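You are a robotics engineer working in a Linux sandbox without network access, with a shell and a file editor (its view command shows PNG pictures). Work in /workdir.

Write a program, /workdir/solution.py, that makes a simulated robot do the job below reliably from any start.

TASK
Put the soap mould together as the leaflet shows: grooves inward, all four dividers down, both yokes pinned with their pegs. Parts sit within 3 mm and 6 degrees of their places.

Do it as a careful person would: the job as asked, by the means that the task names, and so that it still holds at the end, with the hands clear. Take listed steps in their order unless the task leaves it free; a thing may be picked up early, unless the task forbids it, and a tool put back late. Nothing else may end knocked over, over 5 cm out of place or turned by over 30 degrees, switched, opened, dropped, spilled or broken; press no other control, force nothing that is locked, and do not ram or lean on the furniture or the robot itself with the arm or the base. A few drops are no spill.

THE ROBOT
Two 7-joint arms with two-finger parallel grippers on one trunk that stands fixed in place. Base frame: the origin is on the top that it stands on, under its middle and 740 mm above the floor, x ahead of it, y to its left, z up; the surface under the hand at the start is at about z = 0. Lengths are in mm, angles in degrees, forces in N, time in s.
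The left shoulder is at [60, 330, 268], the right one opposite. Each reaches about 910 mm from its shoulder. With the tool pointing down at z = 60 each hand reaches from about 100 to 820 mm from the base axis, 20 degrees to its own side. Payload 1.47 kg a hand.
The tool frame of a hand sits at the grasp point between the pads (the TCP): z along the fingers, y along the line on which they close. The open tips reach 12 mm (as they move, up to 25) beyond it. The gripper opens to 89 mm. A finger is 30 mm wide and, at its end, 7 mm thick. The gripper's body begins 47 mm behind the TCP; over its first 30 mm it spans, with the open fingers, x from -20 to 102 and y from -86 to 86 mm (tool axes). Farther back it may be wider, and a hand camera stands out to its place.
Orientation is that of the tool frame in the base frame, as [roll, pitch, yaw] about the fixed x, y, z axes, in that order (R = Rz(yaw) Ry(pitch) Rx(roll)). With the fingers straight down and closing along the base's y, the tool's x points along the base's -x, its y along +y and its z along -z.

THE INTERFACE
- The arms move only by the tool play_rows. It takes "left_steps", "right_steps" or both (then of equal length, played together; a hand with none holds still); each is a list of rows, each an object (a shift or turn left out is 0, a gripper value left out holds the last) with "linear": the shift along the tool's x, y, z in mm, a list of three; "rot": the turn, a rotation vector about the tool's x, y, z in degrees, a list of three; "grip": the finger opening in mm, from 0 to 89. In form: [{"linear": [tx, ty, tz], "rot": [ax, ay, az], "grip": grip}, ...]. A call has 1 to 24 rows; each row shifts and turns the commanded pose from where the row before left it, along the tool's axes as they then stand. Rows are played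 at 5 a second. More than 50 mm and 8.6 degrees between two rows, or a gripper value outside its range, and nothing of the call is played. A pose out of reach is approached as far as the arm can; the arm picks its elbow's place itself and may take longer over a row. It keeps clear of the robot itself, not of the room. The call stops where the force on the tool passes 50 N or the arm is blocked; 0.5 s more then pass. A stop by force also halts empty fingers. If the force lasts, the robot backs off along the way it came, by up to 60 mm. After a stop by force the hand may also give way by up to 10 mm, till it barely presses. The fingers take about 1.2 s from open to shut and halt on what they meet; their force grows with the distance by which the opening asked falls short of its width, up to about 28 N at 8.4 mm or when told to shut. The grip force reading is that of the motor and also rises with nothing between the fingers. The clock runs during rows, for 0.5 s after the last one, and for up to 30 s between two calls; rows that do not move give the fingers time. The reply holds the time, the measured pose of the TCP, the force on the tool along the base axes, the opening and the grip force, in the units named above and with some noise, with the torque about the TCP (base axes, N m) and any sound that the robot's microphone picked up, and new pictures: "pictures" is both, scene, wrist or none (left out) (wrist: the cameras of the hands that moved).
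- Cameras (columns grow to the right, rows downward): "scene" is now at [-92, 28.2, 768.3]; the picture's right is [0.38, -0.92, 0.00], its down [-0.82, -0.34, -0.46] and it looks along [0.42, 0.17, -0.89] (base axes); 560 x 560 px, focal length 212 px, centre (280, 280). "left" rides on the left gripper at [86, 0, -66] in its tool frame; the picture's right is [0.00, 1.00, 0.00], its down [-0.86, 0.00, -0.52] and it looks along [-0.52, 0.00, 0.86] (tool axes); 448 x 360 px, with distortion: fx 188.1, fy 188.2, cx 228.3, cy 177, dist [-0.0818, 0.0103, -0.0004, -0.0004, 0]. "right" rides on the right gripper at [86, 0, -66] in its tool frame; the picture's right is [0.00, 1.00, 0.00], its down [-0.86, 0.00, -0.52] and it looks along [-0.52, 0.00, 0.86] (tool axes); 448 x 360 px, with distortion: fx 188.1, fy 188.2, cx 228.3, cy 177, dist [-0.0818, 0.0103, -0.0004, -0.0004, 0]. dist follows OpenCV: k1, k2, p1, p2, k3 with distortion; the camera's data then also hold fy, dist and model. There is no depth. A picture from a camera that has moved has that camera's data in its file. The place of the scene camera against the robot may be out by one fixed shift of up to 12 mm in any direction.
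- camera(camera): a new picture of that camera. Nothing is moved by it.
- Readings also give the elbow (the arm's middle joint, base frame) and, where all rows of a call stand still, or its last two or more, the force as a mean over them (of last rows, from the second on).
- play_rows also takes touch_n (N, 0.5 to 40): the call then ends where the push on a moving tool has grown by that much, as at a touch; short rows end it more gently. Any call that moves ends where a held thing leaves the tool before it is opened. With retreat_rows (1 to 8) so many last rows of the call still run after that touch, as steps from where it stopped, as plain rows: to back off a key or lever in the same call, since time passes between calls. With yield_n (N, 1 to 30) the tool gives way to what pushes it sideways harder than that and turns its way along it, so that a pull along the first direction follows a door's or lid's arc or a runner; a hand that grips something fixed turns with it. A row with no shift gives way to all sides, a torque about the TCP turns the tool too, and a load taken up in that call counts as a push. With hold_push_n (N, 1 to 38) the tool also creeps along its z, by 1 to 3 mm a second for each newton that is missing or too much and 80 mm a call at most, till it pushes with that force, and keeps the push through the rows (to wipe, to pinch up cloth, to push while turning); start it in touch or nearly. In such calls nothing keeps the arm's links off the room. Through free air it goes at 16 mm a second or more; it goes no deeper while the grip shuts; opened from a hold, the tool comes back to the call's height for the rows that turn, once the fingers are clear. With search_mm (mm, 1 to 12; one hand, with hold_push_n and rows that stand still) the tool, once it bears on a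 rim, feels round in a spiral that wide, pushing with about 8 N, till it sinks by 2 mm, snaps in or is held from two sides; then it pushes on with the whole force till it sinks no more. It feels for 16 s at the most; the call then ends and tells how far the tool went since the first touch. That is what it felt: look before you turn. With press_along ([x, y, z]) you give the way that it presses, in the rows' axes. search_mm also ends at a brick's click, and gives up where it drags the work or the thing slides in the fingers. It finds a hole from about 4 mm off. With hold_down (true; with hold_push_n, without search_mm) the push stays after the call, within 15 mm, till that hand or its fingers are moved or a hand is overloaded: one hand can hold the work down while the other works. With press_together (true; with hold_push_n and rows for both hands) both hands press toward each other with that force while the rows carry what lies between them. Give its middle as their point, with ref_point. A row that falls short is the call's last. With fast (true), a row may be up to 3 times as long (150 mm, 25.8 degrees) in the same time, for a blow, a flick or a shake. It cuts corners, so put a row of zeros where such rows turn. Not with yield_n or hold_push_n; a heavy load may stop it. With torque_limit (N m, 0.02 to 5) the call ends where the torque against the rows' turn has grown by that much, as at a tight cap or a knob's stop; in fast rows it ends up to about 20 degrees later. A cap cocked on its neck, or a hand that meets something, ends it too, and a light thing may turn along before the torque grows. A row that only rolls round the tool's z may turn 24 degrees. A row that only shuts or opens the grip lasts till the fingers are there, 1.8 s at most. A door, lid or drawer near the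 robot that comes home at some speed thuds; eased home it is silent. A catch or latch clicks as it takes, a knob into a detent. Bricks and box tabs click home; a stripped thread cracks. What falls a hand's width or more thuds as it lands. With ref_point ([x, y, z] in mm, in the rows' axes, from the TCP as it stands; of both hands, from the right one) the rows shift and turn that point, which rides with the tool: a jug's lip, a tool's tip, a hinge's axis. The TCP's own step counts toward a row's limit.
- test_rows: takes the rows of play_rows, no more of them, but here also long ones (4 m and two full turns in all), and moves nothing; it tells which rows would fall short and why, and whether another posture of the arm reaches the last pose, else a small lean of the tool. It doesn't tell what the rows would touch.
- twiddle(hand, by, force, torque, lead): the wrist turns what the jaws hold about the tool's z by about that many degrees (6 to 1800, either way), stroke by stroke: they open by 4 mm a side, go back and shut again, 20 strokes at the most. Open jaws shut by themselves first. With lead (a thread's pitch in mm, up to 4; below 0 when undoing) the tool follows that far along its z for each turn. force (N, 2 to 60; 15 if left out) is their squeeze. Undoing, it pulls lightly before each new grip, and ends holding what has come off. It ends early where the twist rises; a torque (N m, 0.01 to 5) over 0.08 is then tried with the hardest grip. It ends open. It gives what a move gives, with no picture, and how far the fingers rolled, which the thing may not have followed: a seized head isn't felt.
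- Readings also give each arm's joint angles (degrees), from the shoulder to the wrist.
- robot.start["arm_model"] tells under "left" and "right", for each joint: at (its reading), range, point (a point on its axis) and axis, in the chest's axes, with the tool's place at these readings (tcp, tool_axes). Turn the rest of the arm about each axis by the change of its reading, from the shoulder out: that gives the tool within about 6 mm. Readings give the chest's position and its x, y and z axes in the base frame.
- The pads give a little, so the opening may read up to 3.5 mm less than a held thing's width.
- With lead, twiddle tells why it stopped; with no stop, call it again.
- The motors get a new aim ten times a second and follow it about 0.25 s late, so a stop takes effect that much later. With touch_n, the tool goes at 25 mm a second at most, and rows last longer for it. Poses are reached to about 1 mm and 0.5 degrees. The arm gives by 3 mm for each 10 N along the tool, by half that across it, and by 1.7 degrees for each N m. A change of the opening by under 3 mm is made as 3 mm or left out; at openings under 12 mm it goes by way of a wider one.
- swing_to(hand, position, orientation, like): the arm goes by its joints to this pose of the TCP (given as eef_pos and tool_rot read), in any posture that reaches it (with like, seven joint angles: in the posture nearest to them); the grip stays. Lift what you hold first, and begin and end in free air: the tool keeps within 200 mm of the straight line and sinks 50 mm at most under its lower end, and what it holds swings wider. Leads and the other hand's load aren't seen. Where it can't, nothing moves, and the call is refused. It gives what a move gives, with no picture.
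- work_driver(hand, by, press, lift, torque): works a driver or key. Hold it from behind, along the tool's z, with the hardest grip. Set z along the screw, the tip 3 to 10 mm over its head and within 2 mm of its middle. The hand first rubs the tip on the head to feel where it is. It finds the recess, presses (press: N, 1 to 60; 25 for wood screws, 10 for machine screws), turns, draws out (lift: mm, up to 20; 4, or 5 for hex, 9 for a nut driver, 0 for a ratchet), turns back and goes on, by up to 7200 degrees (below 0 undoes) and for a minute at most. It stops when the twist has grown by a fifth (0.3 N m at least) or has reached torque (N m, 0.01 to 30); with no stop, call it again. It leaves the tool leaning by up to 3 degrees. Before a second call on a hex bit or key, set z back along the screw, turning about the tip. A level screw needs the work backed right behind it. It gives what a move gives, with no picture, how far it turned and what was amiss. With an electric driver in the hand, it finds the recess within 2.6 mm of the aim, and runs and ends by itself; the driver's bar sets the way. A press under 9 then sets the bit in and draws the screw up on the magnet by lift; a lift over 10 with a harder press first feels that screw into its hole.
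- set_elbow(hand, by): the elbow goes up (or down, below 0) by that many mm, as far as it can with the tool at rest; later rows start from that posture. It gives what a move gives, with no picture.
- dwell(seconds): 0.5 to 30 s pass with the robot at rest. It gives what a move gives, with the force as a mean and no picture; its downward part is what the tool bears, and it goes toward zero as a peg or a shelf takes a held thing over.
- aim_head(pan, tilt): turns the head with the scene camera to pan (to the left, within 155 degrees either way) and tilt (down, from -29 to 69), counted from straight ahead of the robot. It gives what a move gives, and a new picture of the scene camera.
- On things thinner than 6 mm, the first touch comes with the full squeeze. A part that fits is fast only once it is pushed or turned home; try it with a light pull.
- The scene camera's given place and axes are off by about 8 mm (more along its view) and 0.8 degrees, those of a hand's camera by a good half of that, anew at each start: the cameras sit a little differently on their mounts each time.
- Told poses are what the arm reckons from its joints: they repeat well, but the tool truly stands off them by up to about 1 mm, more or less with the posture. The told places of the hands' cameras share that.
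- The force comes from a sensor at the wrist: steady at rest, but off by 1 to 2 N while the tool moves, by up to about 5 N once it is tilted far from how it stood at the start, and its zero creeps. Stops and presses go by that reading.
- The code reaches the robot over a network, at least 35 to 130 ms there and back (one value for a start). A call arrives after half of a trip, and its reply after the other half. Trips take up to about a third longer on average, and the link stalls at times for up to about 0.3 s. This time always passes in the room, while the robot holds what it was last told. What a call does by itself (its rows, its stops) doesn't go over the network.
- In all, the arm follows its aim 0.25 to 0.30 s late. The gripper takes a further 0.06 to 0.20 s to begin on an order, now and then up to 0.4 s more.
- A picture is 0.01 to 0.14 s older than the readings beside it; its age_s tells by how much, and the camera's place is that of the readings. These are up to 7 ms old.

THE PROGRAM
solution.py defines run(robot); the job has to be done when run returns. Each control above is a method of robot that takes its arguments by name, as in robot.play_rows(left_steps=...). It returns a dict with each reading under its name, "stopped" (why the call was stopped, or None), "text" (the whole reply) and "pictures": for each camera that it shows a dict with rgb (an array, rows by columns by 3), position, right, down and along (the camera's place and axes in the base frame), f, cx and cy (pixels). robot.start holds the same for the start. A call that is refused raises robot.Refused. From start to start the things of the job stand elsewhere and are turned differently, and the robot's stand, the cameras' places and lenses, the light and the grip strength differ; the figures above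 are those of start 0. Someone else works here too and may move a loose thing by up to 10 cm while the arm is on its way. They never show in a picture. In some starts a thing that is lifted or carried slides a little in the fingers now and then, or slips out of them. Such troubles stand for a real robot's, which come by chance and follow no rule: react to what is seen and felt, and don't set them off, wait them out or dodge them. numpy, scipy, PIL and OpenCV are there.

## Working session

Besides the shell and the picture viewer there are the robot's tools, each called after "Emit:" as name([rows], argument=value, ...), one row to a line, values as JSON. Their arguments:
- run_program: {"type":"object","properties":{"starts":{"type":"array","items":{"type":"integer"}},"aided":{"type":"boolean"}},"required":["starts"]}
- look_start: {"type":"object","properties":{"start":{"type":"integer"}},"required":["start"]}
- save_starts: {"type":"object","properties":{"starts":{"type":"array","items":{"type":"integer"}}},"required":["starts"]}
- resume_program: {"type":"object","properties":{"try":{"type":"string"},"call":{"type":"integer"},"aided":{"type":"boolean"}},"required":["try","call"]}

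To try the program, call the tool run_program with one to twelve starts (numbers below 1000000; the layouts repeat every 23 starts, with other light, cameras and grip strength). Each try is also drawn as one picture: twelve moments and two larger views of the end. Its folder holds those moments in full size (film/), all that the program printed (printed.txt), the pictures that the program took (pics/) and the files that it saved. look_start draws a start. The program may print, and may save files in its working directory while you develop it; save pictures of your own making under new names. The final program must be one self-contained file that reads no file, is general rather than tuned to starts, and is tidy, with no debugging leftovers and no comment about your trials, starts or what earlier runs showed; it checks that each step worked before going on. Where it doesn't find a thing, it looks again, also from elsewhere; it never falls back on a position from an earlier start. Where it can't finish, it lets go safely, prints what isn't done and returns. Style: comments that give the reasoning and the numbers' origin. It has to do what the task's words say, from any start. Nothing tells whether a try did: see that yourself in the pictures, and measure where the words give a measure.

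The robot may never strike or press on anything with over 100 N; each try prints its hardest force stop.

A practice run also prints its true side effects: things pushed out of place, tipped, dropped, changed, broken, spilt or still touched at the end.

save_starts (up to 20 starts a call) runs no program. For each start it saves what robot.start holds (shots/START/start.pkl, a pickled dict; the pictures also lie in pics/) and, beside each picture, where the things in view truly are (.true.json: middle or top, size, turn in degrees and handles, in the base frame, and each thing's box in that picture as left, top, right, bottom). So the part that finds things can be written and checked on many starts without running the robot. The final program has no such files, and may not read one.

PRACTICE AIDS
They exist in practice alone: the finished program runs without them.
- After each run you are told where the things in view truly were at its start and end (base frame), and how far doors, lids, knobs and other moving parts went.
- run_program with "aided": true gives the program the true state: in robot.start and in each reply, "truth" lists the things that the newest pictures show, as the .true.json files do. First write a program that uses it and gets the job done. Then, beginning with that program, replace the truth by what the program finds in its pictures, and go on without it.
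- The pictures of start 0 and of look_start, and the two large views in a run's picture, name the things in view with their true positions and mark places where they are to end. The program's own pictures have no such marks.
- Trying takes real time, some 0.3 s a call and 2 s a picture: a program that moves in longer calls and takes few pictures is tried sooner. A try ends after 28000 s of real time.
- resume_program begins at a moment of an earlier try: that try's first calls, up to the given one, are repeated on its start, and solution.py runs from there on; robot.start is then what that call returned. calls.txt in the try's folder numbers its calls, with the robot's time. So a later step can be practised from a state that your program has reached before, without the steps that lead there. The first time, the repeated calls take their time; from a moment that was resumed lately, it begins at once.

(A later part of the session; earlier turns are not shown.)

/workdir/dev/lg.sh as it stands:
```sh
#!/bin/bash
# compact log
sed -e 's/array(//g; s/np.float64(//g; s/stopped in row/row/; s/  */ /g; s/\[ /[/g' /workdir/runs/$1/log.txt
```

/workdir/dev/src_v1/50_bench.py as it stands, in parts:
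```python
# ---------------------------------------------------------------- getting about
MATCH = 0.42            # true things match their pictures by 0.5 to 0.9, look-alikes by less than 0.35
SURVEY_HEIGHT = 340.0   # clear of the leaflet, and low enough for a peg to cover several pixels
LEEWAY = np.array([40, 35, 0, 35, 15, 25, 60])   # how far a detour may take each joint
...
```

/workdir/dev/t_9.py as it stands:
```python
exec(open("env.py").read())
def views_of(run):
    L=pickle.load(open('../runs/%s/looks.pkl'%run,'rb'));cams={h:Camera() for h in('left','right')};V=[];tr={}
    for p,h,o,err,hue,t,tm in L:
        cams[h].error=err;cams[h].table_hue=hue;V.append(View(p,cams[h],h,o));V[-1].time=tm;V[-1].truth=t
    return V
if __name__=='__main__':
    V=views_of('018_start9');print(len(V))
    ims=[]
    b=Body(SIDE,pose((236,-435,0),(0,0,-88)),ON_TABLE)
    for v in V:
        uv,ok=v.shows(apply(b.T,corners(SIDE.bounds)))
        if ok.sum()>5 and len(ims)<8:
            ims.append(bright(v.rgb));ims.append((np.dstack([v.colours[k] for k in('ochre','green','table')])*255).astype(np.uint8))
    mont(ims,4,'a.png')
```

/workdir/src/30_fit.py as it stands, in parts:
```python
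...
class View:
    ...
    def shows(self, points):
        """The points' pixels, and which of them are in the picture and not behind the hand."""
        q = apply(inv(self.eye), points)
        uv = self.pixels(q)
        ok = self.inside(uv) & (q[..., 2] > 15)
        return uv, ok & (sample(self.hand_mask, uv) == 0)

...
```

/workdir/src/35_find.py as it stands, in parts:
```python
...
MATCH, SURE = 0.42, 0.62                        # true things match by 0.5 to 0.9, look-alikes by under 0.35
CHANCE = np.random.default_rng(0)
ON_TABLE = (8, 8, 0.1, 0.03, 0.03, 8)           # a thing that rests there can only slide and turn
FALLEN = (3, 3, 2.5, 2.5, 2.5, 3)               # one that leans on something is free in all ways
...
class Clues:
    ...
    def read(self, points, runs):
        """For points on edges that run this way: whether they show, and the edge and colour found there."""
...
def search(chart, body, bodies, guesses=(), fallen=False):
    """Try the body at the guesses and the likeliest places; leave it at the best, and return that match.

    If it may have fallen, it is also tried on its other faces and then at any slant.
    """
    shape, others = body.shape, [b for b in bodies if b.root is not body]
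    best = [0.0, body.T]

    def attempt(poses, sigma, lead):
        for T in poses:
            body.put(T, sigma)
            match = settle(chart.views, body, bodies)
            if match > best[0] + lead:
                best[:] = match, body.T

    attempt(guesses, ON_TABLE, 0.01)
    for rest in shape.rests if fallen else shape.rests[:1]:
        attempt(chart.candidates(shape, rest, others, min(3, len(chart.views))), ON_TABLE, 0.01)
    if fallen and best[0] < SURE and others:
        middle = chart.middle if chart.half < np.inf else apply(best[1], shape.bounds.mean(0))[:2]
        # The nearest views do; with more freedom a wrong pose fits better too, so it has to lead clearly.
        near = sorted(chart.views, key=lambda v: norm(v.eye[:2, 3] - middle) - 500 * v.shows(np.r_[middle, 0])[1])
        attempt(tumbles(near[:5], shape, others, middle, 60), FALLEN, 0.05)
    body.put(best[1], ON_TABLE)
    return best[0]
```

```bash
cd /workdir; python - <<'E'
import re
s=open('src/35_find.py').read()
s=s.replace("500 * v.shows(np.r_[middle, 0])[1])","500 * v.shows([(*middle, 0)])[1][0])")
open('src/35_find.py','w').write(s)
s=open('src/50_bench.py').read()
s=s.replace("MATCH = 0.42            # true things match their pictures by 0.5 to 0.9, look-alikes by less than 0.35\n","").replace("CHANCE = np.random.default_rng(0)\n","")
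open('src/50_bench.py','w').write(s)
E
cd dev; OMP_NUM_THREADS=1 python t_find.py 021_start9 021_start21
```

```text
start9 divider 0.91 [ 1.08 -0.71 -0.6 ] up [ 0.  1. -0.] 90 False 1s | part. 0.94/2 0.93/2 0.93/2 0.93/2 0.93/2 0.94/2 4s
start9 divider 0.94 [ 0.8   0.7  -1.05] up [-0.01  1.   -0.01] 90 False 5s | part. 0.50/216 0.94/1 0.54/218 0.45/211 0.46/216 0.50/216 4s
start9 end block 0.83 [ 0.98 -0.19 -0.09] up [ 0.  1. -0.] 90 False 1s | part. 0.82/1 0.50/7 0.45/10 0.85/1 0.41/13 0.83/1 5s
start9 yoke 0.94 [ 1.45 -0.7  -0.05] up [ 0.  1. -0.] 90 False 1s | part. 0.94/2 0.85/1 0.84/1 0.90/1 0.29/12 0.29/11 4s
start9 peg 0.68 [ 0.42  1.68 -0.1 ] up [-0.  1. -0.] 90 False 1s | part. 0.66/3 0.43/23 0.65/2 0.50/2 0.45/20 0.44/23 4s
start9 grooved side 0.92 [ 1.51 -0.99 -0.04] up [-0.  1. -0.] 90 False 2s | part. 0.88/2 0.87/2 0.69/4 0.39/13 0.92/2 0.30/8 5s
start21 divider 0.73 [ 0.14 -0.43  0.03] up [-0.02  1.   -0.01] 90 False 5s | part. 0.66/2 0.77/1 0.74/0 0.69/1 0.78/1 0.67/5 4s
start21 end block 0.74 [ 0.53  1.82 -0.06] up [-0.  1.  0.] 90 False 1s | part. 0.79/2 0.80/2 0.70/2 0.54/3 0.46/4 0.55/2 4s
start21 divider 0.50 [ 5.26 -4.09 -0.46] up [-0.  1.  0.] 90 False 5s | part. 0.28/39 0.33/37 0.46/13 0.24/42 0.29/39 0.36/96 4s
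start21 yoke 0.90 [-0.06  1.58  0.15] up [0. 0. 1.] 0 False 1s | part. 0.91/2 0.91/2 0.41/14 0.42/16 0.79/3 0.37/9 4s
start21 peg 0.58 [-0.29 -0.27 -0.05] up [-0.  1.  0.] 90 False 5s | part. 0.62/1 0.67/2 0.50/9 0.55/8 0.41/22 0.40/6 4s
```

View /workdir/dev/lay0.png

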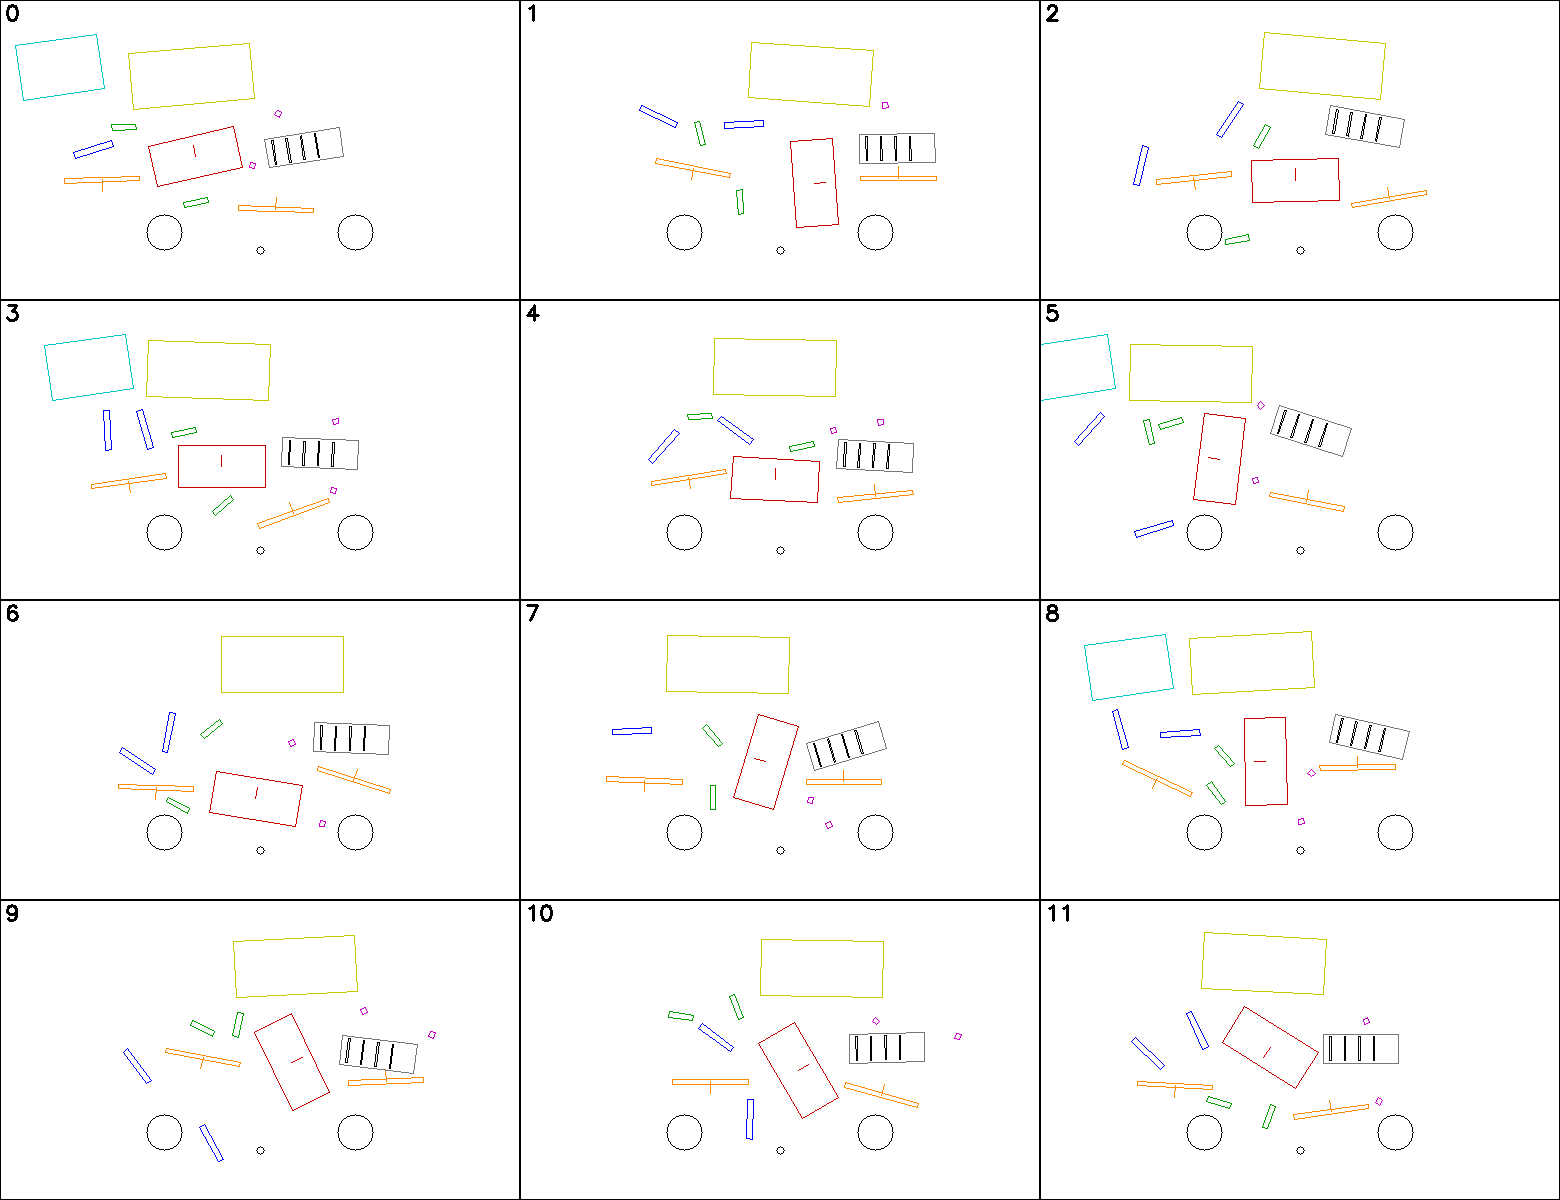

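View /workdir/dev/a.png

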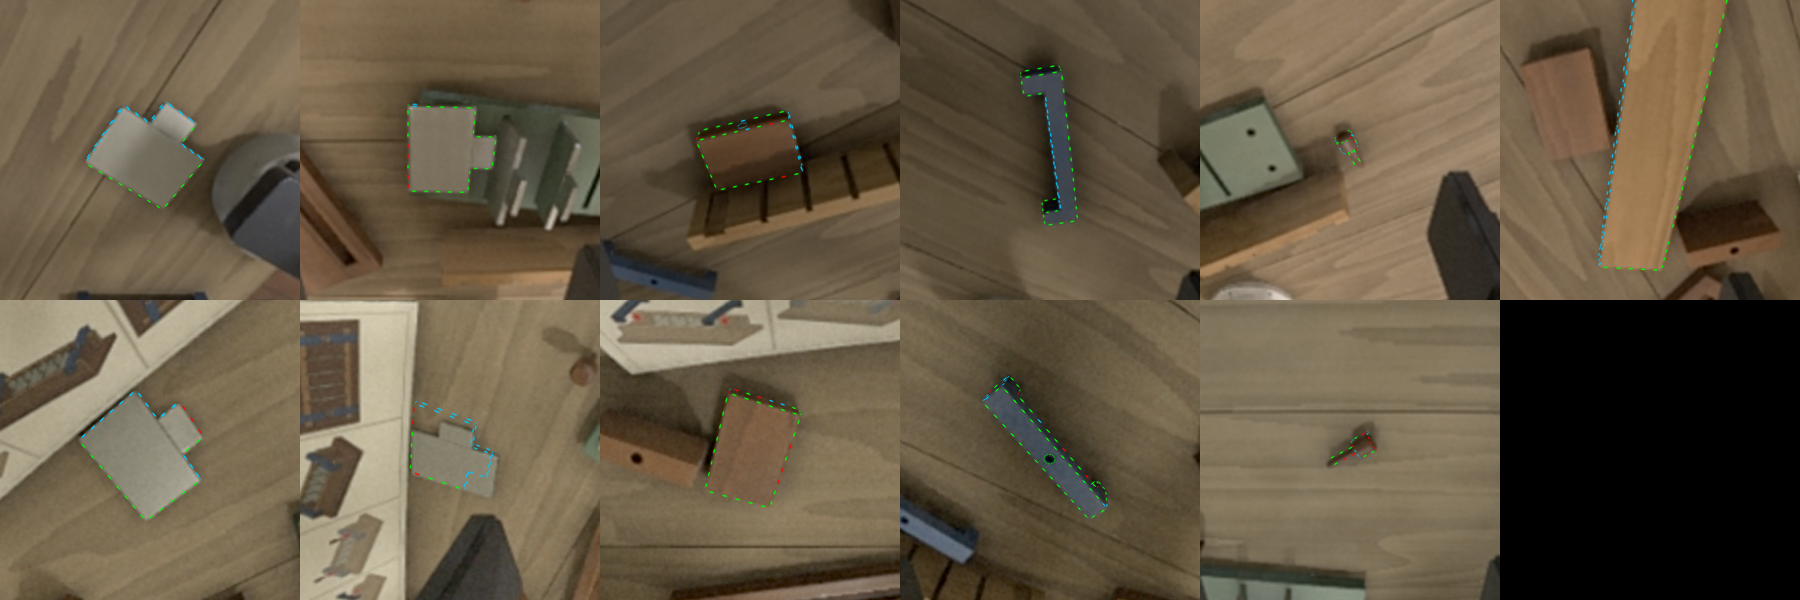

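```bash
cd /workdir; sed -n '/^def track/,$p' dev/src_v1/30_fit.py; grep -h '^grip' runs/018_*/log.txt | awk '{print int($2*2)/2}' | sort -n | uniq -c | tr '\n' ';'; echo; grep -h '^room' runs/0[12]*/log.txt | cut -c1-40 | head -30; grep -h '  in ' runs/018_*/log.txt | grep -v None | cut -c1-150;  grep -h '  down ' runs/018_*/log.txt | awk '{print int($NF*2)/2}' | sort -n | uniq -c | tr '\n' ';'; grep -h '^check' runs/018_*/log.txt | sed 's/\[.*//' | awk '{k=$2; v=$NF; if(!(k in m)||v<m[k])m[k]=v; s[k]+=v;n[k]++} END{for(k in m)print k,m[k],s[k]/n[k]}'; grep -h '^find' runs/018_*/log.txt | sed 's/\[.*//' | awk '{k=$2; v=$NF; if(!(k in m)||v<m[k])m[k]=v; s[k]+=v;n[k]++} END{for(k in m)print k,m[k],s[k]/n[k]}'
```

```text
def track(views, body, shown, scenery, jumps=(0, -1.5, 1.5, -3, 3)):
    """Fit a body where it is expected, and from so many sigmas off, where it has to match clearly better."""
    best, start, way = (-1, body.T), body.T, np.diag(body.sigma)[body.sigma.argmax()]
    for jump in (None, *jumps):
        if jump is not None:
            body.T = moved(start, jump * way)
            sweep(views, body, shown, scenery)
        traces = fit(views, shown, scenery, (3, 2), only=body)
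        match = leverage(traces, body)[2] @ np.concatenate([hits(e) for e in traces]) if traces else 0.0
        if match > best[0] + 0.04:
            best = match, body.T
    match, body.T = best
    return match
     26 4.5;      1 15.5;     16 16;     13 17.5;     14 18;      6 19.5;      6 20;
room [ -80. -606.] [832. 834.] [(array([
room [ -80. -606.] [760. 834.] [(array([
room [ -80. -606.] [832. 834.] [(array([
room [ -74. -606.] [760. 834.] [(array([
room [ -74. -756.] [838. 684.] [(array([
room [ -74. -606.] [760. 834.] [(array([
room [ -74. -606.] [760. 834.] [(array([
room [ -74. -510.] [814. 936.] [(array([
room [ -74. -510.] [808. 936.] [(array([
room [ -74. -804.] [766. 636.] [(array([
room [ -74. -414.] [ 760. 1038.] [(array
room [ -74. -414.] [ 838. 1038.] [(array
room [ -74. -606.] [814. 834.] [(array([
room [ -80. -708.] [862. 732.] [(array([
room [ -74. -708.] [760. 732.] [(array([
room [ -74. -414.] [ 790. 1038.] [(array
room [ -74. -606.] [760. 834.] [(array([
room [ -80. -414.] [ 784. 1038.] [(array
room [ -80. -804.] [850. 636.] [(array([
room [ -80. -510.] [760. 936.] [(array([
room [ -74. -804.] [760. 636.] [(array([
  in stopped in row 9 (le [ 0.2 -0.5 -0.7] [-1.88 -0.23 58.04  0.01  6.01 -0.  ]
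  in stopped in row 8 (le [ 0.2 -0.2  0.1] [-0.24  0.06 29.71 -0.23  0.07 -0.04]
  in stopped in row 9 (le [-0.7  0.3  0.3] [ 1.74  0.09 60.38 -0.15 -6.14 -0.1 ]
  in stopped in row 9 (ri [0.1 0.1 0.2] [ 2.01 -0.3  61.53 -0.05 -5.74  0.11]
  in stopped in row 8 (ri [ 0.8  0.  -0.2] [ 1.9  -0.19 61.53 -0.01 -5.6   0.05]
  in stopped in row 9 (ri [ 0.3  0.3 -0.1] [ 2.36  0.06 61.58  0.05 -6.02  0.21]
  in stopped in row 8 (ri [0.5 0.1 0.5] [ 1.94  0.4  61.47  0.1  -5.63  0.18]
  in stopped in row 9 (ri [1.1 0.7 0.2] [ 2.09 -0.43 61.55 -0.25 -5.91 -0.16]
  in stopped in row 10 (r [0.7 0.5 0.2] [ 1.8  -0.22 60.99  0.09 -5.62  0.15]
  in stopped in row 11 (r [0.8 0.5 0.3] [ 1.92  0.01 60.84  0.06 -5.73  0.04]
      3 -0.5;     32 0;     15 0.5;     15 1;      9 1.5;      7 2;      1 5.5;      1 15.5;      1 29.5;      1 57.5;      3 60;      3 60.5;      2 61;end 0.63 0.821333
yoke 0.93 0.950833
divider 0.78 0.875926
grooved 0.70 0.824118
peg 0.45 0.745
end 0.60 0.808889
yoke 0.39 0.825263
divider 0.46 0.63
grooved 0.26 0.6036
mould 0.51 0.636
peg 0.63 0.744444
```

```bash
cd /workdir; dev/lg.sh 018_start4 | head -60 | cut -c1-170
```

```text
find mould base 0.57 [244.57 16.71 -0.99] 87.27
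find divider holder 0.57 [324.39 -329.84 -0.56] -93.45
find grooved side 0.81 [185.42 -329.66 -0.18] -83.58
find grooved side 0.77 [249.99 315.05 -0.12] 99.21
find yoke 0.94 [356.92 401.14 -0.07] -41.79
find yoke 0.94 [413.06 152.89 -0.13] 53.73
find end block 0.89 [358.51 -76.08 0.01] -78.06
find end block 0.84 [460.57 276.09 0.06] 91.85
find peg 0.82 [412. -185.38 0.01] -120.00
find peg 0.79 [441.56 -348.96 0.01] 60.10
room [-74. -708.] [760. 732.] [([2.47, -3.56, -11.66, -0.44, -0.04, 0.09]), [0.34, 0.37, 0.28, 0.04, 0.04, 0.03])), ([-0.33, 6.95, 1.08, 0.01, -0.23, -0.39]), [0.26, 0.29
@60.9
plan grooved side 0.60 ('right', [249.81, 315.37]), [0. , 45.5]), 'grasp', [0., -0.]))
check grooved side 0.89 [0.11 -0.79 0.04 0. -0. -0.05]
grip 16.10 [-0.6 0.4 0.8]
 regard 0.55 0.65 [-0.36 -0.06 -0.44 0.17 -0.07 0.27] [-2.3 0.81 1.49]
 base 0.80 [0.86 -0.44 -0.07] slack 0.17 k001
 regard 0.75 0.85 [-0.31 -0.05 0.28 0.12 -0.03 0.14] [-0.79 0.63 0.4 ]
 base 0.50 [-0.14 0.01 0.02] slack 0.54 k002
 in None [-0.4 0.3 -0.9] [1.21 -0.65 1.37 -0.02 0.16 -0.2 ]
 down row 5 (ri [-0.2 -0.1 0.3] 0.46
 placed 0.93 [-0.12 45.83 11. ] [-0.15 0.01 0.08] k003
@131.9
plan grooved side 9.91 ('right', [185.26, -329.89]), [0. , -45.5]), 'grasp', [43.43, -0.5 ]))
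check grooved side 0.80 [-0.11 0.81 0.01 0.01 0. -0.03]
grip 16.10 [-0.5 0.8 0.6]
 regard 0.53 0.75 [-0.76 -0.04 0.44 0.54 -0.16 0.28] [-1.63 1.14 0.31]
 base 0.84 [-0.42 0.67 0.02] slack 0.20 k004
 regard 0.65 0.72 [0.01 -0.12 -0.02 -0.05 -0.05 0.04] [0.11 -0.24 -0.18]
 base 0.54 [0.09 -0.12 0. ] slack 0.37 k005
 in None [-0.3 0.7 -0.4] [1.86 1.08 2.18 0.12 0.25 -0.03]
 down row 4 (ri [-1.5 0. 1.8] 0.79
 placed 0.98 [-0.18 -45.58 10.99] [-0.1 -0.03 0.07] k006
@172.4
plan end block 0.54 ('left', [460.6 , 276.15]), [-104.2, 0. ]), 'grasp', [0., -0.]))
check end block 0.90 [-0.73 0.1 0. 0. -0. -0.13]
grip 18.00 [0.1 0.6 1.2]
 regard 0.57 0.74 [-0.08 0.11 0.65 0.03 -0.04 0.18] [-1.71 0.17 0.81]
 base 0.87 [-1.69 -0.05 0.03] slack 0.46 k007
 regard 0.57 0.76 [-0.14 0.09 0.57 -0.01 -0.05 0.06] [-2.05 -0.02 0.93]
 base 0.59 [-0.18 0.06 -0.07] slack 0.41 k008
 in None [0.5 0.3 0.2] [0.14 0.1 48.12 0.16 0.09 0.06]
 down row 8 (le [0.7 0.5 1.2] 0.62
 placed 0.90 [-104.34 -0.2 20.02] [0.02 -0.13 0.01] k009
@220.2
plan end block 1.50 ('right', [358.52, -76.08]), [104.2, 0. ]), 'grasp', [-0., -0.]))
check end block 0.89 [-0.06 -0.53 0.02 0. 0. -0.08]
grip 18.00 [-0.4 0.1 0.4]
 regard 0.57 0.75 [0.22 0.29 0.88 -0.11 -0.05 0.13] [0.76 0.73 -0.42]
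 base 0.92 [1.22 -0.79 -0.1 ] slack 0.27 k010
 regard 0.61 0.78 [0.23 0.17 0.9 -0.28 -0.05 0.06] [0.74 0.79 -0.41]
 base 0.64 [0.2 0.11 0.03] slack 0.42 k011
 in None [-0.1 1. -0.4] [0.33 0.01 47.94 -0.11 -0.09 0.21]
 down row 6 (ri [-0.3 1.2 0.9] 1.14
 placed 0.95 [103.65 0.05 20.04] [0.01 -0.25 0.42] k012
@268.9
plan divider 0.77 ('left', [-104.97, -0.12]), [-19.5, 0. ]), 'grasp', [-0., -0.]))
check divider holder 0.90 [-1.82 0.49 0.71 0. -0. 0.05]
grip 4.80 [0.2 0. 0.9]
 regard 0.52 0.61 [0.01 -0.12 1.47 0.04 -0.01 0.04] [0.25 1.73 -0.33]
```

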